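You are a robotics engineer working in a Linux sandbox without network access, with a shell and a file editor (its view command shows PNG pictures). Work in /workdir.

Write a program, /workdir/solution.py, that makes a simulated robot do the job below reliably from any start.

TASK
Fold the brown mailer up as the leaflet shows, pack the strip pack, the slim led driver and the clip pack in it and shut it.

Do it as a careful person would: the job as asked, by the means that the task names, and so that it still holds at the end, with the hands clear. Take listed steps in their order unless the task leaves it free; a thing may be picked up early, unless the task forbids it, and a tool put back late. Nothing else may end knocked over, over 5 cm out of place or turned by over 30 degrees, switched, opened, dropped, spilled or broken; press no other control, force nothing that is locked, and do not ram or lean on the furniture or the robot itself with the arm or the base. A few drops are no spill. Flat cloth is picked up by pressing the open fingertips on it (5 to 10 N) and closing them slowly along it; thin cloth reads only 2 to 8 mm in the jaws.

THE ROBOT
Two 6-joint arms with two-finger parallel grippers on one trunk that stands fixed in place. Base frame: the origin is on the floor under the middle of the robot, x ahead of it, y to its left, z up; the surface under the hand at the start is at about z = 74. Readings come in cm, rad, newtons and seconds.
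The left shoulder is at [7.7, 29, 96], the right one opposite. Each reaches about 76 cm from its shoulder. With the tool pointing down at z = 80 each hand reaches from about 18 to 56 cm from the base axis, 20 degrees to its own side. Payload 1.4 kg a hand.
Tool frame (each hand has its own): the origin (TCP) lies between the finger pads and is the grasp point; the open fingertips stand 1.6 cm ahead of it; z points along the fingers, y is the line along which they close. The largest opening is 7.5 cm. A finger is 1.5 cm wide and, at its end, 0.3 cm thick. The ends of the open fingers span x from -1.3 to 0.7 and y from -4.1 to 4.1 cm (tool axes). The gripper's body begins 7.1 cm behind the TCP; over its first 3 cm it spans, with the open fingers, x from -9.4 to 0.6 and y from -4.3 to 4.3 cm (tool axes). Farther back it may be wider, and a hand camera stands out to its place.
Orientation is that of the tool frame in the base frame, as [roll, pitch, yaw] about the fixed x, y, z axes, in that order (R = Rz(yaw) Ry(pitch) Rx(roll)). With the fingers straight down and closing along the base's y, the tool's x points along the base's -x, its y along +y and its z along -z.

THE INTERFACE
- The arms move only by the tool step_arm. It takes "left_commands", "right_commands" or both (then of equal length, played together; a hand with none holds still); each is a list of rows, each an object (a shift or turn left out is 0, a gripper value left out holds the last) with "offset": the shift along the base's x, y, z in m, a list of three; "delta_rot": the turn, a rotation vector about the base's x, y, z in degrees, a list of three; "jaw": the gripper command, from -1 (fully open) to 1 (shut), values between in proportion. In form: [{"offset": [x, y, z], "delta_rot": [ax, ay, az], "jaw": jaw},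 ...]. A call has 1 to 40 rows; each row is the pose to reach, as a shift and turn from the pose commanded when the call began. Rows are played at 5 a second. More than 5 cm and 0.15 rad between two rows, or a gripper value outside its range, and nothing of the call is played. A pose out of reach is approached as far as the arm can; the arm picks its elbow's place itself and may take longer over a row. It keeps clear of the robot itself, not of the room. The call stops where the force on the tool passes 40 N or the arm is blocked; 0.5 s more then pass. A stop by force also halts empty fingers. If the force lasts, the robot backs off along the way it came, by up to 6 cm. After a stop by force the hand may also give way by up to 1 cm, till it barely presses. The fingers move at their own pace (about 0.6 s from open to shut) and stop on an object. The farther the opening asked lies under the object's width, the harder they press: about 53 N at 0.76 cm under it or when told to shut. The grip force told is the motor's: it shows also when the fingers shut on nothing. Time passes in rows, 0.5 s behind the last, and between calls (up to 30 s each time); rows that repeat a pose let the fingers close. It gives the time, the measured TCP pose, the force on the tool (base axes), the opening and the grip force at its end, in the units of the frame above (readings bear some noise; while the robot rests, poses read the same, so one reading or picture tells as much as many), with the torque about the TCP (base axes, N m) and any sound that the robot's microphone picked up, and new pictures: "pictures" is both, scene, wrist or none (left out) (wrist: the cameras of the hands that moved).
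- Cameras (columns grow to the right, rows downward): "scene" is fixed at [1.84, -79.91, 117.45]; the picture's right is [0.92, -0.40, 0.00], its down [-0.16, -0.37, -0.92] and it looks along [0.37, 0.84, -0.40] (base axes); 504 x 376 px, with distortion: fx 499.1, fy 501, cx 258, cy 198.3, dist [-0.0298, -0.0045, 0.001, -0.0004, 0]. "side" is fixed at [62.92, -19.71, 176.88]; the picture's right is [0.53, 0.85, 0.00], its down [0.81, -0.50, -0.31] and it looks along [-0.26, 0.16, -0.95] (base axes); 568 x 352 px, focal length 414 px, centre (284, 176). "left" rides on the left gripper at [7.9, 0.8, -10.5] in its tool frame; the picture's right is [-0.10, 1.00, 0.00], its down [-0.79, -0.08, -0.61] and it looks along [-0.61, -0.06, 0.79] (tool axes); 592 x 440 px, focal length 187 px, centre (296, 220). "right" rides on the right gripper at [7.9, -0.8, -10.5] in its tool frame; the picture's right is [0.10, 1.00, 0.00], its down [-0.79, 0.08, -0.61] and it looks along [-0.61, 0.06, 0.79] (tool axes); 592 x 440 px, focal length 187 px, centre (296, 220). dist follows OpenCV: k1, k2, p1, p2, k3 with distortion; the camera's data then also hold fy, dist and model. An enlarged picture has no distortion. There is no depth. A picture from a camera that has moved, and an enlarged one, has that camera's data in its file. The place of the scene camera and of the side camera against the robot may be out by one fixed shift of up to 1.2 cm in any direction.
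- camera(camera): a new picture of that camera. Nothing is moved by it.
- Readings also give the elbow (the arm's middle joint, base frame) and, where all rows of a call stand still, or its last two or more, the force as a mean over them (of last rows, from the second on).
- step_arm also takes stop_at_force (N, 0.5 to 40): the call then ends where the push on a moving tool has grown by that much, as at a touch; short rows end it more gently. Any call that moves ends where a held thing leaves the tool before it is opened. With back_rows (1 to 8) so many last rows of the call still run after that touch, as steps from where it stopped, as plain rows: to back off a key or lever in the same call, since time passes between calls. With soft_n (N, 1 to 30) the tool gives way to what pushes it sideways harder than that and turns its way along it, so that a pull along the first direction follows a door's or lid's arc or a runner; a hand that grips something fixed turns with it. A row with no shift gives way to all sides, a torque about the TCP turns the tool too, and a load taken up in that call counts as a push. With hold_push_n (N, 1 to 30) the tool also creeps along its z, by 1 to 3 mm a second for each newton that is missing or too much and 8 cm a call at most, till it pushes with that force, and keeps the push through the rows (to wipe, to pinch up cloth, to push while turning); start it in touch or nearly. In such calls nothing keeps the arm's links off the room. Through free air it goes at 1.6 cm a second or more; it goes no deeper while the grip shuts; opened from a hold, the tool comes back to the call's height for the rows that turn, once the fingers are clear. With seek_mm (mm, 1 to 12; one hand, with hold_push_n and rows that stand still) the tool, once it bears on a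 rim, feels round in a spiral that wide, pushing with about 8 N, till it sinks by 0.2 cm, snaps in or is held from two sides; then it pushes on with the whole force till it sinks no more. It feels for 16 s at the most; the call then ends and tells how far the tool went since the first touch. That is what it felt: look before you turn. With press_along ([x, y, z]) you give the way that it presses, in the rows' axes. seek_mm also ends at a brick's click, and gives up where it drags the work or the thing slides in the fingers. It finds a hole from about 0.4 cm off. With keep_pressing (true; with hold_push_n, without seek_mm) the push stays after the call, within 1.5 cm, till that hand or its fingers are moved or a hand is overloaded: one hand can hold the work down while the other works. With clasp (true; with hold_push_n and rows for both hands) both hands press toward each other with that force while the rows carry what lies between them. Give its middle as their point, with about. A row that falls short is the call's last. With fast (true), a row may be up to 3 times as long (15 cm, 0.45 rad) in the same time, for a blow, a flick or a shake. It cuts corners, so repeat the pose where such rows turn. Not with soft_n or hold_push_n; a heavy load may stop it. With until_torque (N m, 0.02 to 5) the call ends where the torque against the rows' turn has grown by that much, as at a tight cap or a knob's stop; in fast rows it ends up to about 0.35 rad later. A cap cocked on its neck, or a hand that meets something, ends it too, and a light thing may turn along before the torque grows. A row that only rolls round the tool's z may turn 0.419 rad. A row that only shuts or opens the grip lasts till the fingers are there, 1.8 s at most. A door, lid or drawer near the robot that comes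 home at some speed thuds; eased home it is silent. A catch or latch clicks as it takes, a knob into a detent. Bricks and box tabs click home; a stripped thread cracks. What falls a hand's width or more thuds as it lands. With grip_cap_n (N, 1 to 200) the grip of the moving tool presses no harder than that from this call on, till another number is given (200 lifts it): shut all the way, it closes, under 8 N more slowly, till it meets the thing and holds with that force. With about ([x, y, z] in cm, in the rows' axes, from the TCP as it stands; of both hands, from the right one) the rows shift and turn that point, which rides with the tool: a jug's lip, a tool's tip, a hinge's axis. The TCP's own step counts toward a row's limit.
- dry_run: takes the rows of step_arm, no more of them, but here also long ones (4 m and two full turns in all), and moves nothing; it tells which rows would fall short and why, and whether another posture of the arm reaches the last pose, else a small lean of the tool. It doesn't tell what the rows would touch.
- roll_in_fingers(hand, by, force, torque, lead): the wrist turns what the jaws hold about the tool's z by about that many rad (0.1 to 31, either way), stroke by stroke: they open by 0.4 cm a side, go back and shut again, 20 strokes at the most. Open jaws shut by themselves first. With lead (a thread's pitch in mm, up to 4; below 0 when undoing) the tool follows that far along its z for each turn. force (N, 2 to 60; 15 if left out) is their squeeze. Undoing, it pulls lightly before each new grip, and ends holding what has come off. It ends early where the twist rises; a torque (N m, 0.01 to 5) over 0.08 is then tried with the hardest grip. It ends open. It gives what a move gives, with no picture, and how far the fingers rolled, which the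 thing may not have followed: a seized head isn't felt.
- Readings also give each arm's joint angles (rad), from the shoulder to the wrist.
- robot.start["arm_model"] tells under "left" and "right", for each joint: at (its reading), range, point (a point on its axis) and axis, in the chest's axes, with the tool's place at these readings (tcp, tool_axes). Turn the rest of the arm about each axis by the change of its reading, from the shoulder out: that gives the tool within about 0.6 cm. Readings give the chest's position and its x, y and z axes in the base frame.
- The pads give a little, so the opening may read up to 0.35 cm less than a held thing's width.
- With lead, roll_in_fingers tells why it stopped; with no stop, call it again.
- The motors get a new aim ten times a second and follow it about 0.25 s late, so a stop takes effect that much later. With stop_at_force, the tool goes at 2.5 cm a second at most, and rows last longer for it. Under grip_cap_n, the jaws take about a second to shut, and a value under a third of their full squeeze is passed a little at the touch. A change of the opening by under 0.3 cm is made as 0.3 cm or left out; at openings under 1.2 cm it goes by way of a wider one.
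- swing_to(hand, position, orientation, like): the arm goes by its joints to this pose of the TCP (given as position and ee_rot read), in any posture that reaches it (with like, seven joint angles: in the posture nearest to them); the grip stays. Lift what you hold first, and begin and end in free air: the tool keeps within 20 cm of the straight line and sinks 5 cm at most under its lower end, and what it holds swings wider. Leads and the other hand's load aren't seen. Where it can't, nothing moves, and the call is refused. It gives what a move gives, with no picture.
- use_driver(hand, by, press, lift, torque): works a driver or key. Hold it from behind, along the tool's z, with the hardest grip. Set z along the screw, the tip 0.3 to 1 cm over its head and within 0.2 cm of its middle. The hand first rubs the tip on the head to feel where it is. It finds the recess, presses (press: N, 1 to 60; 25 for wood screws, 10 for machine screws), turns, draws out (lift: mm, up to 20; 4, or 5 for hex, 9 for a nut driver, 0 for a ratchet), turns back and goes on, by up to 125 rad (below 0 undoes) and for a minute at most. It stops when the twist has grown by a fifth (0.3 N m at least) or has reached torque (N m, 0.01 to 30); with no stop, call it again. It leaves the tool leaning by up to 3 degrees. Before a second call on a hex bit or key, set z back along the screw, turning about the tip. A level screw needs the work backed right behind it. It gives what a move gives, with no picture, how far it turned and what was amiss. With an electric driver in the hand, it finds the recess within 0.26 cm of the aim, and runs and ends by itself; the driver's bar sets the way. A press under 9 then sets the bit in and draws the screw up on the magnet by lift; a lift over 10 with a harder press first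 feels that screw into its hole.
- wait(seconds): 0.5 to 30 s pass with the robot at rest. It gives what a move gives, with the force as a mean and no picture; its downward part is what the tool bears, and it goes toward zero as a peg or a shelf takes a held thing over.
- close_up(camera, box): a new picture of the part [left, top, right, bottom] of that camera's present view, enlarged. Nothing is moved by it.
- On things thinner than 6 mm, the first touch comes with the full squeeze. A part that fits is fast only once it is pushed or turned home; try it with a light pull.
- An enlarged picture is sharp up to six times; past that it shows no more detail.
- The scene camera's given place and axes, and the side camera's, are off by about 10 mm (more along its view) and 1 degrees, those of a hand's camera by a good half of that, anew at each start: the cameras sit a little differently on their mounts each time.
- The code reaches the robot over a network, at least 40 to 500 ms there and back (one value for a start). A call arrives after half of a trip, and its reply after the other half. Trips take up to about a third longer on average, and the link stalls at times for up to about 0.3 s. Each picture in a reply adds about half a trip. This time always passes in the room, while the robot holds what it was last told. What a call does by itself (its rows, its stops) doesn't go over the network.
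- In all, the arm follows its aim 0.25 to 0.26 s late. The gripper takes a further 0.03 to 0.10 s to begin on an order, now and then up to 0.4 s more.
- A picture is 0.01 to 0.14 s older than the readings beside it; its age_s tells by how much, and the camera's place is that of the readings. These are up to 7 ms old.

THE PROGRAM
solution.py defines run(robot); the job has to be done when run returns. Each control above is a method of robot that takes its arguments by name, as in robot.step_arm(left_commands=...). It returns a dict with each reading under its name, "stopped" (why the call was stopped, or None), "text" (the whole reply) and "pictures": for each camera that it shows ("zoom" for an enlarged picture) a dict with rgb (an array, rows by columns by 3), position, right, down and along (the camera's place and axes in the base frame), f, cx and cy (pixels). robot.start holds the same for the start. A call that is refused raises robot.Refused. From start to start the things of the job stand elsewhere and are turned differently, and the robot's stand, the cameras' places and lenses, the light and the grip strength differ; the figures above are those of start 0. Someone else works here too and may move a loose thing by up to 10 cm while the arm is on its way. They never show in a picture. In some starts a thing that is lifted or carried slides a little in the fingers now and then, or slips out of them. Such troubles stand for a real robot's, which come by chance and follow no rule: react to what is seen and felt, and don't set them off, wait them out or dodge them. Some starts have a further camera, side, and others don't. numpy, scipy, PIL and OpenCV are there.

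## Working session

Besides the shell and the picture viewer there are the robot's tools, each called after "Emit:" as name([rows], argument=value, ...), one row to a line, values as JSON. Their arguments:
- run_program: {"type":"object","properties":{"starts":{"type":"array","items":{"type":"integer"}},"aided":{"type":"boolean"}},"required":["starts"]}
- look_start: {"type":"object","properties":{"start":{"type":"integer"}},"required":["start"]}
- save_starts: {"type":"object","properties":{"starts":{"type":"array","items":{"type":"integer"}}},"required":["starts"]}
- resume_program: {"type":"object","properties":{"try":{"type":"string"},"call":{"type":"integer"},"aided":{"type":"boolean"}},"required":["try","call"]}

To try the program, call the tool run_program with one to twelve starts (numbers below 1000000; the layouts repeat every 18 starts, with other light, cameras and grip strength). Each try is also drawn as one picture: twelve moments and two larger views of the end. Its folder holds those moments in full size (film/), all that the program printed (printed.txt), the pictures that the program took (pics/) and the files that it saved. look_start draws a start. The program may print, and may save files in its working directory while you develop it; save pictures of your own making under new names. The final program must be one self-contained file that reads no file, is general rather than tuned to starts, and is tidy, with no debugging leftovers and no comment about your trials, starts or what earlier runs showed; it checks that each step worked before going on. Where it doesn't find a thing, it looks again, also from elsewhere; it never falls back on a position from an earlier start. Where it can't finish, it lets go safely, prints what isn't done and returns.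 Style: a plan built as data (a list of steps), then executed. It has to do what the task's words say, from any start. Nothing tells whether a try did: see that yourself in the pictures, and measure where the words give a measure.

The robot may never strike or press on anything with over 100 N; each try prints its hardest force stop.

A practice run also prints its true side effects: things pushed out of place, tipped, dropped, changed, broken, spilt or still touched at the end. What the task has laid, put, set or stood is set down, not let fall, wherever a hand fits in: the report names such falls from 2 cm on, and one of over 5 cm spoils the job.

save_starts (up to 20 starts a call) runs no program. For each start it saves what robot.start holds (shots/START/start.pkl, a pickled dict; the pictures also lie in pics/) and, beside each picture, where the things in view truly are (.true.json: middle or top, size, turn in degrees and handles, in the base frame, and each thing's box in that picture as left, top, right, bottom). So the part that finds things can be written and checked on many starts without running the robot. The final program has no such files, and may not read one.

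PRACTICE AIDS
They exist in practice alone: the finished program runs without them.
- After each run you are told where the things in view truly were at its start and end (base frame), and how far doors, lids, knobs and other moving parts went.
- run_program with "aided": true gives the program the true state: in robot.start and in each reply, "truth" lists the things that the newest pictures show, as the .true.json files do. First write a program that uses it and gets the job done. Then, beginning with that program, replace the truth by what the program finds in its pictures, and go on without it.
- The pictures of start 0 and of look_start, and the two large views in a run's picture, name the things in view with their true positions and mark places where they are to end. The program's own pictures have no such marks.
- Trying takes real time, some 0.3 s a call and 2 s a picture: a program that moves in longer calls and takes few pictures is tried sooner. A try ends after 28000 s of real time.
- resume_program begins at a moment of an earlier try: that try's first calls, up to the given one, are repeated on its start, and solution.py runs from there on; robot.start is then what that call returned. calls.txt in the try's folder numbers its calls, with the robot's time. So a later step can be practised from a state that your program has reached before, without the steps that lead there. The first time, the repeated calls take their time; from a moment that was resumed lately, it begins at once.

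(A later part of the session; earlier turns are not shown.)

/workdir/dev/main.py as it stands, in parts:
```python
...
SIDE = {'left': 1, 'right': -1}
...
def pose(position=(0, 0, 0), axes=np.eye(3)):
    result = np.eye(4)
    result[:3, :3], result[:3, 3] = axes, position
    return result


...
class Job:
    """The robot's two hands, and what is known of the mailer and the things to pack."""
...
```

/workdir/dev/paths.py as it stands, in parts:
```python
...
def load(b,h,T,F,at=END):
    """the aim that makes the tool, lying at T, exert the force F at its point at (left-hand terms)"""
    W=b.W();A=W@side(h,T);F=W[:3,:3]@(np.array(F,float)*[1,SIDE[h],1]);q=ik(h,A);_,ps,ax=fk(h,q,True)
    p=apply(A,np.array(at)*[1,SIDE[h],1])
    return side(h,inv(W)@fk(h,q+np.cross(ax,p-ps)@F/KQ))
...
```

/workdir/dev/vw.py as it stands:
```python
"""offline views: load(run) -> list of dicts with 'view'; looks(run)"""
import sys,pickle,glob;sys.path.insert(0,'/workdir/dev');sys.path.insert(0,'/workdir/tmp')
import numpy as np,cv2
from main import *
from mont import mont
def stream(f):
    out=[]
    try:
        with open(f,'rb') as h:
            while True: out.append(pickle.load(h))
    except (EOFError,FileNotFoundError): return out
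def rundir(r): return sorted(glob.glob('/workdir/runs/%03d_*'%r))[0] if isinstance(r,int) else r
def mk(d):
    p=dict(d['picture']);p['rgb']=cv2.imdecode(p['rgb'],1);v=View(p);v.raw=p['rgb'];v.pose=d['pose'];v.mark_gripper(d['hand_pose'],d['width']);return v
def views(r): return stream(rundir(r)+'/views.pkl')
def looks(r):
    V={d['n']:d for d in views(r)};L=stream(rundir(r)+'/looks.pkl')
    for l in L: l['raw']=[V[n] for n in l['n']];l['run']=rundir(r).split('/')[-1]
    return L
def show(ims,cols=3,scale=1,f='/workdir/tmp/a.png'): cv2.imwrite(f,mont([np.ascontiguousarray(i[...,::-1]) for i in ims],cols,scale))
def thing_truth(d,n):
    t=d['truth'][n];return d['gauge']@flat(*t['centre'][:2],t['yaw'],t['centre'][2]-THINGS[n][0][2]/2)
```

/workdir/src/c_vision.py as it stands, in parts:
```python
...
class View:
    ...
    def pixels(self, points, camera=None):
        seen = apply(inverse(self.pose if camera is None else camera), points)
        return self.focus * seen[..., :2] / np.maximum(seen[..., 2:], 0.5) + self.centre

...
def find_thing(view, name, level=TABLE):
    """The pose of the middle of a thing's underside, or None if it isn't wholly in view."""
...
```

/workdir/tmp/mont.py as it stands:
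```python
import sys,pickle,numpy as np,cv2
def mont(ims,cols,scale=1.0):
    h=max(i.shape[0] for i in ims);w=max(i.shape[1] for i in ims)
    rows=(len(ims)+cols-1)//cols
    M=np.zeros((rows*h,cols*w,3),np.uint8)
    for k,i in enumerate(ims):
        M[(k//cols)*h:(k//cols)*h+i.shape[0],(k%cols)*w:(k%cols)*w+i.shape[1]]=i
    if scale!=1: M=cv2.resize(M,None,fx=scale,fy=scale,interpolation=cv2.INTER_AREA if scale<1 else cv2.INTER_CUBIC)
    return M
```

```bash
cd /workdir && ./F 080_start11 "hold the lid" | sed 's/ st\[.*//'; ./F 080_start16 "fold the wings" | sed 's/ st\[.*//' | head -14
```

```text
=== call 342, 556 s: hold the lid
#343 557s hold_lid:1464 L[-7.1 14.9 20.9] F[-0 1 -0] w5.97 R[-7.1 14.9 21.0] F[-1 0 1] w6.00 
  LOOK hold_lid:1466 0.2s err[-0.02 -0.03 0.09] back 89/89 lid -0/-0 
#346 562s hold_lid:1468 L[6.0 14.7 20.9] lag[-0.1 0.1 -0.2] F[-5 -2 1] w4.95 
#347 564s hold_lid:1469 L[6.0 6.7 15.1] lag[-0.1 0.0 0.2] F[0 0 2] w4.95 
#348 565s hold_lid:1470/grip:685 L[6.0 6.7 15.0] F[-3 -0 1] w0.21 
=== call 349, 566 s: fold the tuck flap
#350 569s fold_tuck:1486 R[7.9 0.1 22.8] lag[-0.4 0.0 0.1] F[-5 1 -1] w0.00 
#351 573s fold_tuck:1487 R[2.2 0.4 21.9] lag[1.7 -0.3 0.4] F[8 -1 3] w0.00 box[-0.4 -0.0 -3.4] back=90 lid=3 tuck=37
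#352 575s fold_tuck:1488 R[2.0 0.3 16.7] lag[-0.2 -0.2 0.6] F[-4 2 5] w0.00 lid=1 tuck=116
#353 579s fold_tuck:1489 R[1.9 9.0 27.0] F[-0 -0 -2] w0.00 tuck=59
#354 580s fold_tuck:1490 R[-7.2 15.0 20.9] lag[-0.2 -0.0 -0.1] F[3 -1 1] w0.00 
  LOOK fold_tuck:1491 0.2s err[0.06 -0.21 -0.27] back 91/90 tuck 58/59 
=== call 357, 582 s: fold the wings
#358 586s fold_wing:1505 R[7.4 12.9 13.3] F[2 0 0] w0.00 
#359 589s fold_wing:1508 R[3.8 8.6 13.2] lag[0.0 0.2 -0.4] F[2 2 -1] w5.07 box[-0.3 -0.1 -1.1] Rwing=91 Lwing=2
#360 592s fold_wing:1508 R[5.1 4.3 13.4] F[-4 2 2] w1.65 Rwing=162 cl[42.7 -2.8 75.1 -1.0 0.0]
#361 593s fold_wings:1521/let_go:694 L[5.7 6.7 14.9] F[-0 -0 -1] w4.02 sl[42.9 3.8 75.2 -90.0 0.0]
#362 594s fold_wings:1521/let_go:695 L[5.7 13.8 20.3] lag[-0.1 -0.0 -0.2] F[-1 -0 -1] w4.02 
#363 596s fold_wing:1505 L[7.3 13.0 12.9] lag[-0.1 0.2 -0.3] F[4 1 -2] w0.00 
#364 600s fold_wing:1508 L[3.9 8.6 13.4] lag[0.1 0.2 -0.2] F[5 2 -2] w5.31 box[-2.1 -1.6 16.7] Rwing=172
   !! #365 step_arm ['stopped in row 8 (right hand): the held thing left the tool; the commanded pose is now the measured one']
#366 603s fold_wing:1508 L[5.0 4.3 13.5] F[-2 1 1] w1.71 box[-2.1 -1.8 15.7] lid=-1
#367 606s leave_wing:1514 R[4.0 15.4 15.9] lag[-0.0 -0.0 -0.3] F[-1 0 -2] w5.16 box[-1.9 -1.6 16.6] Rwing=102 lid=1
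#368 608s leave_wing:1514 L[4.1 15.4 16.1] F[-3 -0 -0] w5.16 box[-2.1 -1.5 18.7] sl[40.0 3.0 75.2 -71.0 0.0] cl[41.9 -3.4 75.1 18.0 0.0]
#369 612s fold_wings:1525 L[-7.0 14.9 21.1] F[2 -0 1] w5.16 R[-7.1 14.9 20.9] F[2 0 1] w5.16 box[-2.1 -1.5 18.2] 
  LOOK fold_wings:1526 0.2s err[0.21 -0.09 -0.25] back 91/90 lid 2/2 tuck 59/58 Lwing 98/1 Rwing 101/102 FIXED Lwing 
=== call 372, 613 s: shut the lid
#373 617s shut_lid:1533 L[7.5 0.6 6.7] lag[0.8 -0.9 2.7] F[4 2 10] w0.00 box[-0.0 -7.3 -15.1] Ltop=92 Lwing=-1
#374 622s shut_lid:1536 R[5.5 -3.1 21.6] lag[-0.2 -0.1 0.1] F[-7 1 -2] w4.65 box[0.0 -7.3 -14.6] tuck=56
#375 626s shut_lid:1537 R[-1.8 -3.3 13.5] lag[0.0 -0.3 0.0] F[1 -0 0] w5.76 box[0.0 -7.3 -14.6] tuck=64
#376 627s shut_lid:1543 L[7.4 0.6 6.7] lag[0.8 -0.9 2.7] F[3 3 11] w0.00 R[-2.2 -3.1 12.1] F[4 -1 0] w5.04 box[0.0 -7.4 -14.7] tuck=59
#377 628s shut_lid:1543 L[7.3 0.8 6.5] lag[1.3 -1.3 3.1] F[4 -1 14] w0.00 R[-2.3 -3.0 11.3] lag[-0.1 -0.0 -0.2] F[0 -0 0] w4.74 box[0.0 -7.4 -14.7] 
#378 629s shut_lid:1543 L[7.3 0.8 6.5] lag[1.3 -1.3 3.1] F[4 1 13] w0.00 R[-2.3 -2.9 10.6] lag[-0.1 0.0 -0.2] F[2 -2 0] w4.44 box[0.0 -7.4 -14.7] 
#379 630s shut_lid:1543 L[7.3 0.8 6.5] lag[1.3 -1.3 3.1] F[4 -0 14] w0.00 R[-2.5 -3.2 9.7] F[1 -1 2] w4.44 box[0.0 -7.4 -14.7] 
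#380 631s shut_lid:1543 L[7.3 0.8 6.5] lag[1.3 -1.3 3.1] F[3 0 13] w0.00 R[-2.7 -2.9 8.8] lag[-0.2 -0.0 -0.1] F[3 -1 -1] w4.74 box[0.0 -7.4 -14.7] 
#381 637s shut_lid:1548 R[-5.6 -3.0 6.7] lag[0.0 -0.0 0.6] F[-2 1 15] w7.41 box[-0.0 -7.4 -14.8] 
#382 640s shut_lid:1550 R[-5.3 -3.0 12.9] F[-0 -0 -2] w7.44 box[-0.0 -7.4 -14.8] 
#383 641s shut_lid:1551 L[8.2 9.4 12.1] F[2 -1 -1] w0.00 box[-0.0 -7.4 -14.8] 
#384 645s shut_lid:1552 L[-7.0 14.9 21.2] lag[0.0 -0.1 0.2] F[0 0 -2] w0.00 R[-6.8 15.2 20.9] lag[0.2 0.2 -0.1] F[-0 0 -1] w7.44 box[-0.0 -7.4 -14.9] 
  LOOK shut_lid:1553 0.2s err[0.16 -8.58 -0.28] lid 92/1 tuck 90/59 FIXED place FIXED lid FIXED tuck 
=== call 387, 646 s: withdraw
#388 648s withdraw:1559 L[-6.8 20.0 24.1] lag[0.2 0.0 0.1] F[-3 0 -2] w7.47 R[-6.8 20.2 23.7] lag[0.2 0.2 -0.3] F[-2 -2 -2] w7.44 
=== call 389, 649 s: END
final {'Rfe': 90, 'Rtop': 92, 'Router': 90, 'Rinner': 88, 'front': 90, 'Rbe': 90, 'Lfe': 90, 'Ltop': 92, 'Louter': 90, 'back': 89, 'Linner': 87, 'Lbe': 90, 'Rwing': 102, 'Lwing': -1, 'lid': 
=== call 361, 704 s: fold the wings
#362 708s fold_wing:1505 R[7.4 12.8 13.1] F[5 0 -1] w0.00 
#363 712s fold_wing:1508 R[3.9 8.6 13.2] lag[0.2 0.2 -0.4] F[-1 1 -2] w5.34 Rwing=87
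#364 715s fold_wing:1508 R[5.3 4.4 13.3] lag[0.3 0.2 -0.1] F[-3 3 1] w1.56 box[-0.2 0.3 -0.6] Rwing=161 lid=-0 sl[44.4 2.9 75.2 90.0 0.0]
#365 716s fold_wings:1521/let_go:694 L[5.5 6.8 14.9] lag[-0.2 0.1 -0.1] F[1 0 -1] w4.02 box[-0.3 0.5 -0.4]
#366 718s fold_wings:1521/let_go:695 L[5.4 13.9 19.8] lag[-0.3 0.0 -0.6] F[0 -1 -2] w4.02 box[-0.3 0.5 -0.4] cl[43.6 -3.4 75.1 180.0 0.0]
#367 720s fold_wing:1505 L[7.2 13.0 12.8] lag[-0.2 0.1 -0.4] F[-3 -2 0] w0.00 box[-0.3 0.5 -0.3] 
#368 723s fold_wing:1508 L[3.7 8.5 13.3] lag[-0.0 0.1 -0.3] F[4 2 -2] w5.08 box[-2.2 -1.3 16.2] Rwing=172
#369 726s fold_wing:1508 L[4.9 4.4 13.5] F[-3 0 1] w1.70 box[-2.3 -1.7 15.6]
#370 729s leave_wing:1514 R[4.3 15.1 16.0] lag[0.2 -0.4 -0.2] F[-1 -0 -2] w5.23 box[-2.1 -1.4 16.1] Rwing=102 cl[42.9 -4.6 75.1 -164.0 0.0]
#371 732s leave_wing:1514 L[4.1 15.6 16.0] lag[-0.0 0.2 -0.1] F[-0 -1 -0] w5.20 box[-2.4 -1.3 18.3] lid=2
#372 736s fold_wings:1525 L[-7.1 15.0 20.9] F[3 1 2] w5.20 R[-7.0 14.9 20.9] F[2 1 0] w5.23 box[-2.4 -1.3 18.0] 
  LOOK fold_wings:1526 0.2s err[0.20 -0.02 -0.07] back 91/90 lid 1/2 tuck 56/56 Lwing 100/1 Rwing 103/102 FIXED Lwing 
=== call 375, 738 s: shut the lid
```

```bash
cd /workdir && cat > tmp/t1.py <<'E'
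import sys;sys.path.insert(0,'/workdir/dev')
from vw import *
V=views('/workdir/runs/080_start1')
S=[d for d in V if d['n'] in (266,271,279,300,305,310)]
show([mk(d).raw for d in S],3,.75)
E
python3 tmp/t1.py; ./F 080_start16 "set the clip" "crease the back" | cut -c1-170
```

```text
=== call 56, 92 s: set the clip pack aside
#57 95s survey:1286 L[-10.3 36.9 17.7] lag[0.1 -0.0 -0.3] F[-3 -3 -1] w7.50 
#59 97s survey:1286 L[-18.5 32.9 17.7] lag[0.1 -0.3 -0.3] F[2 1 0] w7.50 
#61 104s pick:1345 L[7.3 30.9 6.5] lag[-0.2 -0.1 -0.2] F[-3 -1 1] w7.50 
#63 108s pick:1354 L[13.1 29.4 0.7] F[-5 -2 0] w7.50 
#64 111s pick:1355 L[13.1 29.4 0.7] F[-2 -1 1] w5.54 
#65 116s set_aside:1411 L[-12.1 28.4 3.5] lag[-0.1 -0.1 -0.2] F[2 2 -1] w5.54 cl[39.3 34.2 77.8 160.0 1.0]
#66 117s set_aside:1413 L[-12.0 28.3 0.6] lag[-0.0 -0.2 -0.0] F[-0 1 2] w5.54 cl[39.3 34.1 75.0 160.0 1.0]
#67 119s set_aside:1414/release:1365 L[-12.0 28.3 0.6] lag[-0.1 -0.2 -0.1] F[0 0 1] w6.55 
#68 121s set_aside:1414/release:1366 L[-11.9 27.1 10.0] lag[-0.1 -0.1 -0.2] F[0 0 -2] w6.55 
#69 125s survey:1286 L[-9.1 29.8 18.0] F[-2 -3 -1] w7.45 
#71 127s survey:1286 L[-10.4 37.0 17.9] F[3 3 1] w7.45 
#73 129s survey:1286 L[-18.1 33.3 17.9] lag[0.5 0.1 -0.1] F[2 2 1] w7.45 
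#75 134s pick:1345 L[-14.2 27.7 8.1] F[0 -1 1] w7.45 
#77 137s pick:1354 L[-12.1 27.9 0.6] lag[-0.2 -0.0 0.1] F[-1 -1 2] w6.55 
#78 140s pick:1355 L[-12.1 28.0 0.5] F[-1 -0 1] w4.14 
#79 142s set_aside:1411 L[-12.1 28.5 3.4] F[1 0 -1] w4.14 cl[39.5 34.5 77.7 160.0 0.0]
#80 144s set_aside:1413 L[-12.0 28.5 0.7] lag[0.0 0.0 0.2] F[-0 1 1] w4.14 cl[39.6 34.6 75.0 160.0 0.0]
#81 145s set_aside:1414/release:1365 L[-12.1 28.5 0.7] F[-0 0 1] w5.14 
#82 147s set_aside:1414/release:1366 L[-12.4 28.5 10.2] lag[0.2 0.0 -0.3] F[0 0 -3] w5.14 
#83 149s survey:1286 L[-9.3 29.8 18.0] F[-3 -1 -1] w7.50 
#85 151s survey:1286 L[-10.5 36.9 18.0] F[-3 -2 -1] w7.50 
#87 154s survey:1286 L[-18.3 33.3 17.9] lag[0.2 0.1 -0.1] F[2 1 1] w7.50 
#89 159s pick:1345 L[-14.0 28.4 8.3] F[0 0 1] w7.50 
#91 162s pick:1354 L[-12.0 28.3 0.5] F[-1 -0 2] w6.60 
#92 165s pick:1355 L[-11.9 28.3 0.4] F[-1 -0 0] w4.14 
#93 168s set_aside:1411 L[-18.9 38.6 3.5] F[-2 -3 0] w4.14 cl[37.6 46.7 77.8 180.0 0.0]
#94 169s set_aside:1413 L[-18.9 38.6 0.5] F[-0 -2 3] w4.14 cl[37.5 46.6 74.8 180.0 0.0]
#95 171s set_aside:1414/release:1365 L[-19.0 38.5 0.4] F[-0 -1 2] w5.14 
#96 173s set_aside:1414/release:1366 L[-19.2 38.4 10.3] lag[0.2 0.1 -0.1] F[-1 -0 -2] w5.14 
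#97 175s survey:1286 L[-14.7 37.0 17.9] lag[0.2 -0.1 -0.1] F[-3 -4 -1] w7.50 
#99 177s survey:1286 L[-7.7 22.8 18.0] lag[0.4 0.2 -0.0] F[1 0 0] w7.50 
=== call 101, 179 s: bring the blank near
=== call 102, 181 s: raise the back wall
#103 185s take_back_ear:994 R[9.5 16.9 4.3] lag[0.2 0.1 -0.1] F[-2 1 1] w2.99 L[8.0 3.1 10.1] F[-1 -0 0] w0.00 
  LOOK take_back_ear:995 0.2s err[0.11 0.04 0.05] Rbe 0/0 
#106 190s take_back_ear:996 L[8.0 3.2 0.2] lag[0.0 0.2 0.9] F[-3 -0 21] w0.00 
#107 193s pry_ear:983 R[9.2 14.2 0.2] lag[-0.1 -0.0 0.2] F[-0 0 2] w3.98 
#108 197s pry_ear:985 R[10.1 10.4 0.9] lag[-0.0 0.3 -0.1] F[-1 2 0] w3.98 
#109 199s pry_ear:989 R[9.2 10.9 3.8] F[3 -5 -1] w3.98 
#110 201s take_back_ear:1000 R[9.2 16.9 4.2] lag[-0.1 0.0 -0.2] F[2 -1 -2] w2.99 
  LOOK take_back_ear:1001 0.2s err[0.16 -0.01 0.03] Rbe -0/0 
#113 205s pry_ear:983 R[9.2 14.2 0.2] F[0 -1 2] w3.98 
#114 209s pry_ear:985 R[9.4 12.1 0.3] lag[-0.9 2.8 -1.0] F[3 4 -0] w4.06 
#115 213s pry_ear:988 R[10.1 7.7 4.8] F[0 2 -0] w3.98 box[0.5 0.7 0.5] 
#116 215s pry_ear:989 R[9.3 12.8 3.8] F[2 -3 -2] w3.98 box[0.5 0.7 0.5] 
#117 217s take_back_ear:1000 R[9.3 16.9 4.4] F[0 -0 -2] w2.99 box[0.5 0.7 0.5] 
  LOOK take_back_ear:1001 0.2s err[0.10 0.19 0.07] Rbe 1/0 
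#120 222s pry_ear:983 R[9.3 14.2 0.2] F[-2 1 0] w3.98 
#121 225s pry_ear:985 R[9.3 12.1 0.3] lag[-0.7 2.0 -0.6] F[-2 7 0] w4.04 
#122 229s pry_ear:988 R[10.2 8.3 4.8] lag[0.2 0.1 0.0] F[-2 3 0] w3.98 Rbe=4
#123 232s pry_ear:989 R[9.1 12.9 3.7] lag[-0.3 0.1 -0.1] F[2 -2 -1] w3.98 
#124 234s take_back_ear:1000 R[9.2 16.9 4.3] lag[-0.1 0.0 -0.2] F[2 -1 -2] w2.99 
  LOOK take_back_ear:1001 0.2s err[0.14 0.16 0.08] Rbe 3/4 
#127 238s pry_ear:983 R[9.2 14.4 0.3] lag[-0.1 0.1 0.2] F[0 -1 2] w3.98 
#128 242s pry_ear:985 R[9.7 11.7 0.4] lag[-0.8 3.1 -1.2] F[3 4 -1] w4.06 box[0.3 0.4 0.2] 
#129 246s pry_ear:988 R[10.3 7.4 4.7] lag[-0.0 0.4 -0.2] F[-1 4 1] w4.00 box[0.4 1.2 0.9] Rbe=71
#130 249s pry_ear:989 R[9.2 12.5 3.8] lag[-0.2 0.1 -0.1] F[3 -2 -1] w3.98 box[0.4 1.2 0.9] Rbe=34
#131 250s take_back_ear:1000 R[9.1 17.0 4.4] lag[-0.2 0.2 -0.1] F[2 -1 -2] w2.99 box[0.4 1.2 0.9] 
  LOOK take_back_ear:1001 0.2s err[0.12 0.24 0.01] Rbe 12/34 FIXED Rbe 
#134 255s take_back_ear:1003 R[9.1 10.4 2.8] lag[-0.2 0.1 0.1] F[-2 2 2] w2.99 box[0.2 0.6 0.3] Rbe=38
#135 257s take_back_ear:1005 R[9.0 10.9 1.6] F[-4 1 2] w1.19 box[0.2 0.6 0.3] Rbe=35
#136 258s take_back_ear:1006/grip:685 R[9.1 10.6 1.9] lag[0.1 -0.3 0.2] F[2 -2 0] w0.22 box[0.2 0.6 0.2] Rbe=43
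#137 260s take_back_ear:1007 L[8.1 3.2 11.8] lag[0.1 0.2 -0.2] F[-2 0 -1] w0.00 box[0.2 0.5 0.3] 
#138 262s raise_back_wall:1033 L[-8.1 14.3 15.9] lag[0.5 -0.3 -0.1] F[3 1 2] w3.00 box[0.1 0.4 0.9] 
#139 267s raise_back_wall:1034 R[10.6 12.6 3.6] lag[-0.6 -0.2 0.1] F[2 -1 -3] w0.22 box[1.7 -3.6 19.9] Rbe=37 back=68 base=3
#140 274s raise_back_wall:1036 L[9.1 17.0 9.1] lag[-0.1 -0.2 0.1] F[1 0 -0] w3.00 box[0.4 1.1 -3.0] 
  LOOK raise_back_wall:1038 0.2s err[0.04 0.01 -0.40] back 70/68 base 0/3 Rbe 40/38 
#143 277s raise_back_wall:1040 L[6.9 11.6 3.3] lag[-0.3 0.0 -0.3] F[2 0 -1] w3.00 
#144 278s raise_back_wall:1041/grip:685 L[7.1 11.7 3.5] F[-4 -1 1] w0.22 
#145 280s raise_back_wall:1045 R[5.9 11.3 3.5] F[-2 -0 2] w3.01 Rbe=35
#146 282s raise_back_wall:1046 R[3.7 16.8 6.8] lag[-0.1 -0.1 -0.2] F[1 1 -2] w3.01 
#147 284s raise_back_wall:1047 L[5.5 11.6 3.7] lag[-0.3 0.0 -0.2] F[3 1 -1] w0.22 box[-0.5 -0.1 -0.4] back=87
#148 289s raise_back_wall:1049 R[4.8 17.1 9.5] F[1 -0 -2] w4.51 box[-0.5 -0.1 -0.4] 
  LOOK raise_back_wall:1050 0.2s err[-0.17 -0.01 0.13] back 90/87 base 1/4 Rbe 20/35 FIXED base FIXED Rbe 
#151 292s raise_back_wall:1051 R[4.4 11.6 4.0] lag[0.0 -0.0 0.2] F[0 -0 2] w4.51 
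#152 293s raise_back_wall:1052/grip:685 R[5.7 11.7 3.8] lag[-0.2 0.1 -0.1] F[-3 1 2] w0.22 box[-0.2 0.5 -1.1] Rbe=-2 Lbe=2
=== call 153, 295 s: crease the back wall
```

View /workdir/tmp/a.png

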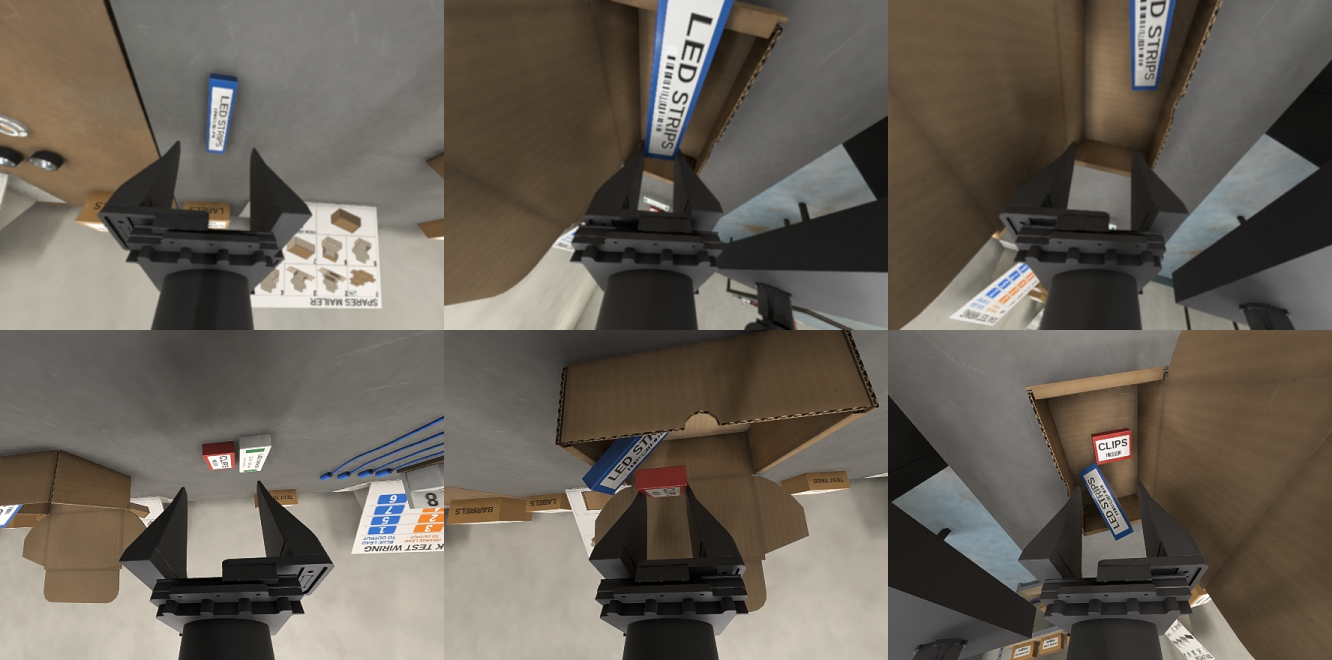

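```bash
cd /workdir && ./F 080_start7 "raise the back" | head -32 | cut -c1-170; for r in 079_start0 079_start14 080_start1 080_start11; do echo "# $r"; grep "pry_ear\|LOOK take_back" runs/$r/log.txt | cut -c1-150 | grep -v ":98[39]\|:97[5]\|:98[1] "; done
```

```text
=== call 72, 96 s: raise the back wall
#73 101s take_back_ear:994 R[8.9 17.2 4.2] lag[0.0 0.2 -0.2] F[-0 -0 2] w2.99 L[7.8 3.0 10.0] lag[-0.2 -0.0 0.0] F[-1 0 1] w0.00 
  LOOK take_back_ear:995 0.2s err[0.05 0.39 -0.09] Rbe 2/0 
#76 104s take_back_ear:996 L[7.9 3.1 0.1] lag[-0.1 0.1 0.8] F[-9 0 26] w0.00 box[0.0 0.4 -0.1] 
#77 108s pry_ear:983 R[9.3 14.3 0.2] lag[-0.0 0.1 0.2] F[1 1 10] w3.98 box[0.0 0.4 -0.1] 
#78 111s pry_ear:985 R[9.4 12.3 0.4] lag[-0.5 2.9 -0.9] F[3 4 5] w4.05 box[0.0 0.4 -0.1] 
#79 115s pry_ear:988 R[10.0 7.8 5.1] F[0 0 -1] w3.98 box[0.1 0.4 -0.3] Rbe=6
#80 117s pry_ear:989 R[9.3 13.0 3.8] F[0 -4 -2] w3.98 box[0.1 0.4 -0.3] 
#81 119s take_back_ear:1000 R[9.0 16.8 4.3] F[-0 -1 1] w2.99 box[0.1 0.4 -0.3] 
  LOOK take_back_ear:1001 0.2s err[0.00 0.38 -0.24] Rbe 6/6 
#84 123s pry_ear:983 R[9.2 14.1 0.3] lag[-0.1 -0.1 0.2] F[0 2 2] w3.98 box[0.0 0.4 -0.2] 
#85 127s pry_ear:985 R[9.4 12.1 0.4] lag[-0.7 3.6 -1.3] F[-0 8 2] w4.05 box[0.0 0.4 -0.1] 
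#86 131s pry_ear:988 R[9.9 7.8 4.9] lag[-0.2 0.5 -0.4] F[-0 4 -0] w4.00 box[0.1 0.5 -0.1] Rbe=81
#87 133s pry_ear:989 R[9.2 12.7 3.9] F[-0 -3 -1] w3.98 box[0.1 0.5 -0.1] Rbe=40
#88 135s take_back_ear:1000 R[8.9 16.9 4.4] F[0 -0 1] w2.99 box[0.1 0.5 -0.1] 
  LOOK take_back_ear:1001 0.2s err[0.05 0.38 -0.13] Rbe 12/40 FIXED Rbe 
#91 139s take_back_ear:1003 R[8.5 10.7 2.7] lag[-0.4 0.3 -0.1] F[-1 3 2] w2.97 box[0.1 0.4 -0.1] Rbe=88
#92 140s take_back_ear:1005 R[8.9 11.1 1.5] lag[-0.1 0.2 -0.1] F[-0 0 2] w1.19 box[0.1 0.4 -0.1] Rbe=59
#93 142s take_back_ear:1006/grip:685 R[9.0 11.1 1.5] lag[0.0 0.2 -0.1] F[-2 1 2] w0.00 box[0.1 0.4 -0.1] Rbe=52
#94 143s take_back_ear:1009/let_go:694 R[9.0 11.2 1.4] F[0 0 1] w2.99 box[0.1 0.4 -0.1] Rbe=77
#95 144s take_back_ear:1009/let_go:695 R[11.6 15.7 5.8] lag[-0.0 -0.0 -0.3] F[0 -0 -2] w2.99 box[0.1 0.4 -0.1] Rbe=43
#96 146s take_back_ear:1010 R[8.6 16.9 4.5] lag[-0.2 -0.0 0.1] F[3 -1 -3] w2.99 box[0.1 0.4 -0.1] 
  LOOK take_back_ear:1011 0.2s err[0.06 0.40 -0.20] Rbe 12/43 FIXED Rbe 
#99 150s take_back_ear:1003 R[8.7 10.6 2.8] lag[-0.2 0.2 0.1] F[-1 3 2] w2.99 box[0.1 0.4 -0.2] Rbe=90
#100 151s take_back_ear:1005 R[9.0 11.2 1.6] lag[0.0 0.2 -0.1] F[-2 2 3] w1.19 box[0.1 0.4 -0.1] Rbe=60
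#101 152s take_back_ear:1006/grip:685 R[9.0 11.1 1.6] lag[0.0 0.2 -0.1] F[-1 1 2] w0.00 box[0.1 0.4 -0.1] Rbe=52
#102 153s take_back_ear:1009/let_go:694 R[9.0 11.2 1.4] F[-0 1 0] w2.99 box[0.1 0.4 -0.1] Rbe=76
#103 155s take_back_ear:1009/let_go:695 R[11.6 15.5 6.0] lag[-0.1 -0.2 -0.2] F[0 -0 -2] w2.99 box[0.1 0.4 -0.1] Rbe=45
#104 156s take_back_ear:1010 R[8.6 17.0 4.4] lag[-0.2 0.1 -0.1] F[1 -0 1] w2.99 box[0.1 0.4 -0.1] 
  LOOK take_back_ear:1011 0.2s err[0.07 0.38 -0.11] Rbe 12/45 FIXED Rbe 
#107 160s take_back_ear:1003 R[8.7 10.7 2.6] lag[-0.2 0.3 -0.1] F[-0 3 3] w2.99 box[0.1 0.4 -0.0] Rbe=88
#108 161s take_back_ear:1005 R[8.9 11.2 1.6] lag[-0.1 0.3 0.0] F[-0 0 2] w1.19 box[0.1 0.4 -0.0] Rbe=60
# 079_start0
  LOOK take_back_ear:993 0.3s err[0.06 -0.09 -0.03] Rbe 0/0 
#87 138s pry_ear:986 R[10.0 8.9 4.7] lag[-0.0 0.0 -0.1] F[0 1 -1] w3.96 Rbe=5
#88 140s pry_ear:987 R[9.4 13.3 3.8] lag[0.1 -0.0 -0.1] F[2 -1 -1] w3.96 
  LOOK take_back_ear:999 0.2s err[0.05 -0.11 0.07] Rbe 2/5 
#94 152s pry_ear:986 R[9.8 9.3 4.6] lag[-0.3 0.9 -0.3] F[-1 2 0] w3.96 box[0.2 0.3 0.4] Rbe=64
#95 154s pry_ear:987 R[9.3 13.4 3.7] lag[-0.1 0.1 -0.2] F[2 -1 -2] w3.96 box[0.2 0.3 0.2] Rbe=30
  LOOK take_back_ear:999 0.2s err[0.08 -0.05 -0.11] Rbe 26/30 
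# 079_start14
  LOOK take_back_ear:993 0.2s err[-0.12 -0.23 0.07] Rbe 0/0 
#84 131s pry_ear:986 R[10.1 8.9 4.7] lag[-0.1 0.0 -0.1] F[1 -1 -2] w4.04 Rbe=6
#85 133s pry_ear:987 R[9.5 13.4 3.7] lag[0.1 -0.0 -0.1] F[3 -2 -2] w4.04 
  LOOK take_back_ear:999 0.2s err[-0.19 -0.33 0.20] Rbe 2/6 
#91 147s pry_ear:986 R[10.2 7.9 4.7] lag[-0.1 0.2 -0.2] F[-0 1 -2] w4.04 box[0.2 1.1 1.1] Rbe=69
#92 149s pry_ear:987 R[9.3 12.7 3.7] lag[-0.1 0.1 -0.1] F[2 -3 -1] w4.04 box[0.2 1.1 1.3] Rbe=33
  LOOK take_back_ear:999 0.2s err[-0.13 -0.14 0.18] Rbe 12/33 FIXED Rbe 
  LOOK take_back_ear:993 0.3s err[-0.18 -0.14 -0.13] Rbe 35/33 
# 080_start1
  LOOK take_back_ear:995 0.2s err[0.11 -0.01 -0.07] Rbe 0/0 
#92 143s pry_ear:985 R[9.2 12.7 0.4] lag[-0.2 1.9 -0.4] F[3 6 7] w4.10 
#93 148s pry_ear:988 R[9.7 9.3 4.6] lag[0.1 -0.1 -0.2] F[1 0 -2] w4.02 Rbe=6
  LOOK take_back_ear:1001 0.2s err[0.25 -0.03 -0.37] Rbe 4/6 
#99 158s pry_ear:985 R[9.2 12.6 0.5] lag[-0.3 2.3 -0.5] F[-3 8 3] w4.10 box[0.3 -0.0 -0.4] 
#100 162s pry_ear:988 R[9.6 9.3 4.6] lag[-0.1 0.4 -0.3] F[-1 1 -1] w4.06 box[0.4 0.2 0.2] Rbe=66
  LOOK take_back_ear:1001 0.2s err[0.24 -0.05 -0.11] Rbe 26/31 
# 080_start11
  LOOK take_back_ear:995 0.2s err[0.18 -0.12 -0.32] Rbe -0/0 
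#87 132s pry_ear:985 R[9.3 12.5 0.5] lag[-0.3 2.0 -0.3] F[6 4 2] w4.05 
#88 136s pry_ear:988 R[9.8 8.8 4.7] lag[0.1 -0.1 0.0] F[-5 2 1] w4.02 box[0.3 0.2 -0.1] Rbe=2
  LOOK take_back_ear:1001 0.2s err[-0.11 -0.03 -0.07] Rbe 2/2 
#94 146s pry_ear:985 R[9.3 12.3 0.5] lag[-0.3 2.4 -0.5] F[3 6 2] w4.05 
#95 150s pry_ear:988 R[9.6 9.0 4.6] lag[-0.1 0.8 -0.1] F[-6 4 0] w4.02 box[0.2 0.4 0.6] Rbe=62
  LOOK take_back_ear:1001 0.2s err[-0.07 0.01 0.09] Rbe 25/28 
  LOOK take_back_ear:995 0.2s err[0.09 -0.12 0.12] Rbe 26/28 
```

```bash
cd /workdir && ./F 080_start4 "set the clip" | cut -c1-200; sed -n 1,60p dev/clear.py; cat dev/cl.py | head -40
```

```text
=== call 72, 100 s: set the clip pack aside
#73 101s survey:1286 L[14.5 40.5 17.8] lag[-0.2 0.0 -0.2] F[6 1 1] w7.45 
#75 103s survey:1286 L[5.8 39.9 18.0] lag[0.1 -0.3 -0.0] F[3 0 -0] w7.45 
#77 108s pick:1345 L[-6.5 30.6 8.4] lag[-0.1 -0.0 0.2] F[0 -0 1] w7.45 
   !! #79 step_arm ["left hand out of reach, approached as far as the arm can: row 2 (row 2: the arm would meet the robot's body; short by 1.2 cm and 0.0 rad)"]
   !! #80 step_arm ["left hand out of reach, approached as far as the arm can: row 1 (row 1: the arm would meet the robot's body; short by 2.7 cm and 0.017 rad)"]
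#80 110s pick:1354 L[-6.4 30.2 7.1] F[-1 1 2] w7.45 
STOPPED set the clip pack aside Trouble("row 1: the arm would meet the robot's body; short by 2.7 cm and 0.017 rad")
final {'Router': 0, 'Rbe': 0, 'Rtop': 0, 'Rinner': 0, 'Linner': 0, 'Ltop': 0, 'Rfe': 0, 'Louter': 0, 'back': 0, 'Lbe': 0, 'Rwing': 0, 'Lwing': 0, 'lid': 0, 'Lfe': 0, 'front': 0, 'tuck': 0, '
"""offline clearance of a hand against the mailer and the table (mailer frame, z from the table)"""
import numpy as np
from kin import *
from card import *
def _line(a,b,g=.35): a,b=np.array(a,float),np.array(b,float);n=max(2,int(np.linalg.norm(b-a)/g)+1);return a+(b-a)*np.linspace(0,1,n)[:,None]
def _finger():
    P=[]
    for z in np.r_[np.arange(1.6,-6.4,-.3),-6.4]:
        x0=np.interp(-z,[-1.6,3.6,5.2],[-.45,-5.5,-9.4]);t=np.interp(-z,[-1.6,1,5.1],[.22,.65,2.5])
        c=[(x0,0,z),(.6,0,z),(.6,t,z),(x0,t,z)]
        for a,b in zip(c,c[1:]+c[:1]): P.append(_line(a,b,.5))
    return np.concatenate(P)
FINGER=_finger()
def _box(lo,hi,g=.8):
    A=[np.linspace(l,h,max(2,int((h-l)/g)+1)) for l,h in zip(lo,hi)];G=np.stack(np.meshgrid(*A),-1).reshape(-1,3)
    return G[(np.isclose(G,lo)|np.isclose(G,hi)).any(1)]
def _cyl(a,b,r,g=1.2):
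    a,b=np.array(a,float),np.array(b,float);F=frame(b-a,[.3,.5,.81]);t=np.linspace(0,2*np.pi,14,endpoint=False)
    ring=np.cos(t)[:,None]*F[:,0]+np.sin(t)[:,None]*F[:,1]
    return np.concatenate([(_line(a,b,g)[:,None]+r*ring).reshape(-1,3),a+.5*r*ring,b+.5*r*ring])
RAIL=_box([-9.4,-4.4,-8.6],[.6,4.4,-6.4]);CYL=_cyl([-4.4,0,-8.6],[-4.4,0,-19.5],2.9)
CAM={h:np.concatenate([_box([7.2,.8*s-1.1,-13.3],[9.6,.8*s+1.1,-10.6],.6),_line([-1.5,0,-12.3],[8,.8*s,-12.3])]) for h,s in SIDE.items()}
def hand_parts(h,T,w,W):
    near=FINGER[:,2]>.7;P={}
    for s,n in((1,'+'),(-1,'-')):
        f=FINGER*[1,s,1]+[0,s*w/2,0];P['tip'+n]=apply(T,f[near]);P['fin'+n]=apply(T,f[~near])
    P.update(rail=apply(T,RAIL),cyl=apply(T,CYL),cam=apply(T,CAM[h]))
    q=ik(h,W@T)
    if q is not None:
        _,ps,ax=fk(h,q,True);ps=apply(inv(W),ps);ax=ax@W[:3,:3];a=ax[4]*-SIDE[h]*-1
        P['j5']=_cyl(ps[4]+3*a,ps[4]+9*a,3.4);P['j4']=_cyl(ps[3]-4*ax[3],ps[3]+4*ax[3],3.6);P['arm']=_cyl(ps[2],ps[3],3.2,2.5)
    return P
def poly_dist(poly,Q):
    poly=np.asarray(poly,float);a=poly[:,None];d=np.roll(poly,-1,0)[:,None]-a;r=Q[None,:,:2]-a
    t=np.clip((r*d).sum(-1)/np.maximum((d*d).sum(-1),1e-9),0,1);e=np.linalg.norm(r-t[...,None]*d,axis=-1).min(0)
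    e[inside(poly,Q[:,:2])]=0
    return np.hypot(e,Q[:,2])-TH/2
def clearance(h,T,w,ang,W,below=1.):
    F=frames(pose([0,0,TH/2]),ang);P=hand_parts(h,T,w,W);names=list(P);A=np.concatenate([P[n] for n in names]);lab=np.repeat(np.arange(len(names)),[len(P[n]) for n in names]);out={}
    for i,n in enumerate(names):
        z=P[n][:,2].min()
        if z<below: out['table',n]=z
    for n in NAMES:
        Q=apply(inv(F[n]),A);m=np.abs(Q[:,2])<below+.2
        if not m.any() or abs(F[n][2,2])>.999 and F[n][2,3]<.3: continue
        d=poly_dist(PANELS[n][3],Q[m])
        for i in np.unique(lab[m][d<below]): out[n,names[i]]=d[lab[m]==i].min()
    return out,P
def report(h,T,w,ang,W,below=.8,skip=()):
    c,P=clearance(h,T,w,ang,W,below);q=ik(h,W@T);m=margin(h,W@T)
    A=apply(W,np.concatenate([P[n] for n in P if n!='arm']));low=A[A[:,2]<95]
    j='' if q is None else 'j%d'%(np.argmin(np.minimum(q-LO,HI-q))+1)
    return 'm=%.2f%s xmin=%.0f '%(m,j,low[:,0].min() if len(low) else 99)+' '.join('%s/%s %.1f'%(a.replace('left ','L').replace('right ','R'),b,d) for (a,b),d in sorted(c.items(),key=lambda k:k[1]) if not(b[:3]=='tip' and (a in skip or 'all' in skip)))
def gap(P,Q):
    from scipy.spatial import cKDTree
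    return cKDTree(np.concatenate(list(P.values()))).query(np.concatenate(list(Q.values())))[0].min()
def Wof(x,y=0,az=0): return pose([x,y,74],rot([0,0,np.radians(az)]))
def worst(h,T,w,angs,W,skip=(),cap=3.,table=True):
    """smallest clearance over several states; the tips and, near them, the fingers may touch the panels in skip"""
    best=(cap,'')
"""clearance of poses from the new program: import *; rep(hand, pose (left-hand terms), width, angles, place)"""
import sys;sys.path.insert(0,'/workdir/dev')
import numpy as np, clear
from main import *
BOX={'front':90,'back':90,**{f'{h} {n}':90 for h in SIDE for n in('front ear','back ear','outer','top','inner')}}
def rep(T,w,A=BOX,place=flat(40.5,0,0),h='left',below=1.6,skip=()):
    return clear.report(h,mirrored(h,T),w,A,place,below,skip)
```

```bash
cd /workdir && cat > tmp/t1.py <<'E'
import sys;sys.path.insert(0,'/workdir/dev')
from vw import *
V=views('/workdir/runs/080_start3')
S=[d for d in V if d['title']=='find the things']
for d in S:
    v=mk(d);p=thing_truth(d,'strip pack');print(d['n'],d['hand'],np.round(d['hand_pose'][:3,3]),np.round(v.pixels(p[None,:3,3])),find_thing(v,'strip pack') is not None)
show([mk(S[k]).raw for k in (1,6,8)],3,.75)
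E
python3 tmp/t1.py
```

```text
27 left [39. 28. 93.] [[-324.   76.]] False
29 right [ 39. -28.  94.] [[115.  -2.]] False
31 left [42. 28. 93.] [[-998. -115.]] False
33 right [ 42. -28.  93.] [[-158. -420.]] False
35 left [43.  6. 93.] [[-518. -101.]] False
37 left [31. 10. 94.] [[-109.  136.]] False
39 right [ 31. -10.  94.] [[ 3. 76.]] False
41 left [43. 44. 93.] [[-653.   21.]] False
43 right [ 43. -44.  94.] [[268. -78.]] False
45 right [ 43. -10.  94.] [[-428. -333.]] False
```

View /workdir/tmp/a.png

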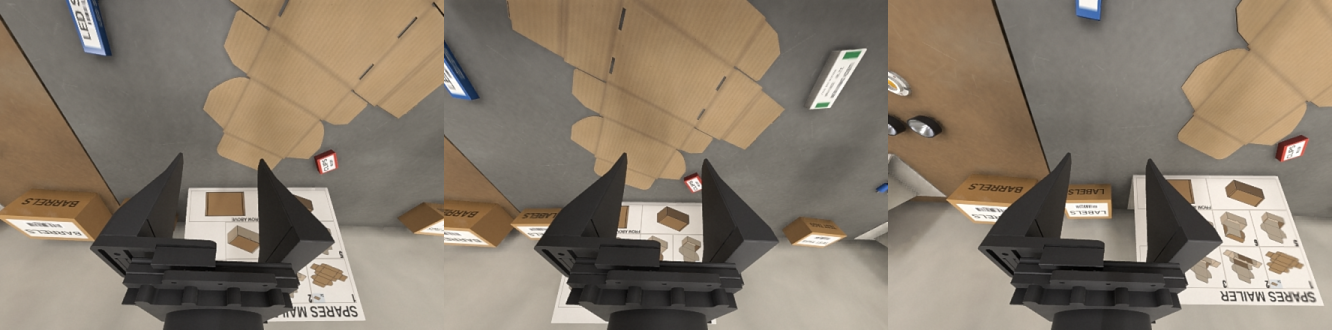

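```bash
cd /workdir && ls shots | tr '\n' ' '; python3 - <<'E'
import sys,pickle,os;sys.path.insert(0,'/workdir/dev')
from main import *
for s in sorted(map(int,os.listdir('shots')))[:40:2]:
    st=pickle.load(open(f'shots/{s}/start.pkl','rb'))
    class R: start=st
    job=Job(R);out=[]
    for h in SIDE:
        p=st['pictures'][h];m=job.arms[h].mount;a=np.degrees(np.arctan2(-m[0,2],m[2,2]))
        out.append('f%.0f %s %s ax%.1f top%.1f'%(p['f'],p['rgb'].shape[:2],np.round(m[:3,3],1),a,a-np.degrees(np.arctan(p['cy']/p['f']))))
    print(s,*out)
E
python3 - <<'E'
import sys;sys.path.insert(0,'/workdir/dev')
from vw import *
V=views('/workdir/runs/080_start3');d=[d for d in V if d['n']==29][0];v=mk(d);print(v.pose.round(2),v.focus,thing_truth(d,'strip pack')[:3,3])
E
```

```text
0 1 10 11 12 13 14 15 16 17 2 3 4 5 6 7 8 9 0 f187 (440, 592) [  7.9   0.8 -10.5] ax37.5 top-12.1 f187 (440, 592) [  8.   -0.8 -10.5] ax37.6 top-12.0
2 f187 (440, 592) [  7.9   0.8 -10.5] ax37.6 top-12.0 f187 (440, 592) [  8.   -0.8 -10.5] ax37.6 top-12.0
4 f187 (440, 592) [  7.9   0.8 -10.5] ax37.6 top-12.0 f187 (440, 592) [  7.9  -0.9 -10.5] ax37.6 top-12.0
6 f187 (440, 592) [  7.9   0.8 -10.5] ax37.6 top-12.0 f187 (440, 592) [  7.9  -0.7 -10.5] ax37.6 top-12.0
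8 f187 (440, 592) [  7.9   0.8 -10.5] ax37.5 top-12.1 f187 (440, 592) [  8.   -0.7 -10.5] ax37.6 top-12.0
10 f187 (440, 592) [  7.9   0.8 -10.5] ax37.6 top-12.0 f187 (440, 592) [  7.7  -0.7 -10.3] ax37.6 top-12.0
12 f187 (440, 592) [  7.9   0.8 -10.5] ax37.6 top-12.0 f187 (440, 592) [  7.8  -0.7 -10.5] ax37.6 top-12.0
14 f187 (440, 592) [  7.9   0.7 -10.5] ax37.8 top-11.8 f187 (440, 592) [  7.9  -0.8 -10.5] ax37.7 top-11.9
16 f187 (440, 592) [  7.9   0.7 -10.5] ax37.6 top-12.0 f187 (440, 592) [  7.9  -0.9 -10.5] ax37.6 top-12.0
[[-7.0000e-02  7.9000e-01  6.1000e-01  3.1050e+01]
 [ 1.0000e+00  6.0000e-02  4.0000e-02 -2.8330e+01]
 [ 0.0000e+00  6.1000e-01 -7.9000e-01  1.0401e+02]
 [ 0.0000e+00  0.0000e+00  0.0000e+00  1.0000e+00]] 187.2 [ 25.89676968 -47.83749853  74.        ]
```

```bash
cd /workdir && cat > tmp/t1.py <<'E'
import sys;sys.path.insert(0,'/workdir/dev')
from vw import *
S=[]
for r in ('080_start11','080_start16'):
    V=views('/workdir/runs/'+r)
    S+=[d for d in V if d['title'].startswith('pack') and d['where'].startswith('pack:')]
print([(d['n'],d['where']) for d in S])
show([mk(d).raw for d in S],4,.6)
E
python3 tmp/t1.py
```

```text
[]Traceback (most recent call last):
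  File "/workdir/tmp/t1.py", line 8, in <module>
    show([mk(d).raw for d in S],4,.6)
    ~~~~^^^^^^^^^^^^^^^^^^^^^^^^^^^^^
  File "/workdir/dev/vw.py", line 20, in show
    def show(ims,cols=3,scale=1,f='/workdir/tmp/a.png'): cv2.imwrite(f,mont([np.ascontiguousarray(i[...,::-1]) for i in ims],cols,scale))
                                                                       ~~~~^^^^^^^^^^^^^^^^^^^^^^^^^^^^^^^^^^^^^^^^^^^^^^^^^^^^^^^^^^^^^
  File "/workdir/tmp/mont.py", line 3, in mont
    h=max(i.shape[0] for i in ims);w=max(i.shape[1] for i in ims)
ValueError: max() iterable argument is empty
```

View /workdir/tmp/a.png

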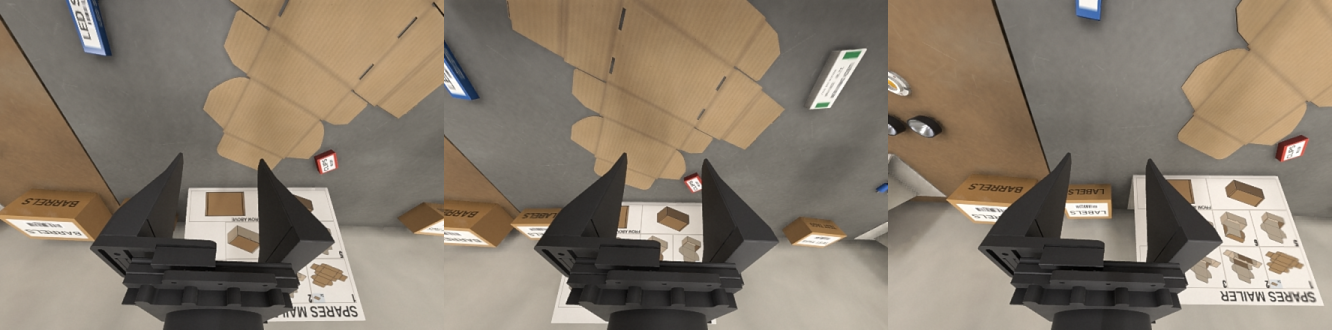

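```bash
cd /workdir && cat > tmp/t1.py <<'E'
import sys;sys.path.insert(0,'/workdir/dev')
from vw import *
S=[]
for r in ('080_start11','080_start16'):
    V=views('/workdir/runs/'+r)
    S+=[d for d in V if d['title'].startswith('pack') and abs(d['hand_pose'][1,3])<10]
print([(d['n'],d['where']) for d in S])
show([mk(d).raw for d in S],4,.6)
E
python3 tmp/t1.py
```

```text
[(296, 'h_view:1705'), (304, 'h_view:1705'), (316, 'h_view:1705'), (321, 'h_view:1705'), (333, 'h_view:1705'), (338, 'h_view:1705'), (300, 'h_view:1705'), (308, 'h_view:1705'), (320, 'h_view:1705'), (325, 'h_view:1705'), (337, 'h_view:1705'), (342, 'h_view:1705')]
```

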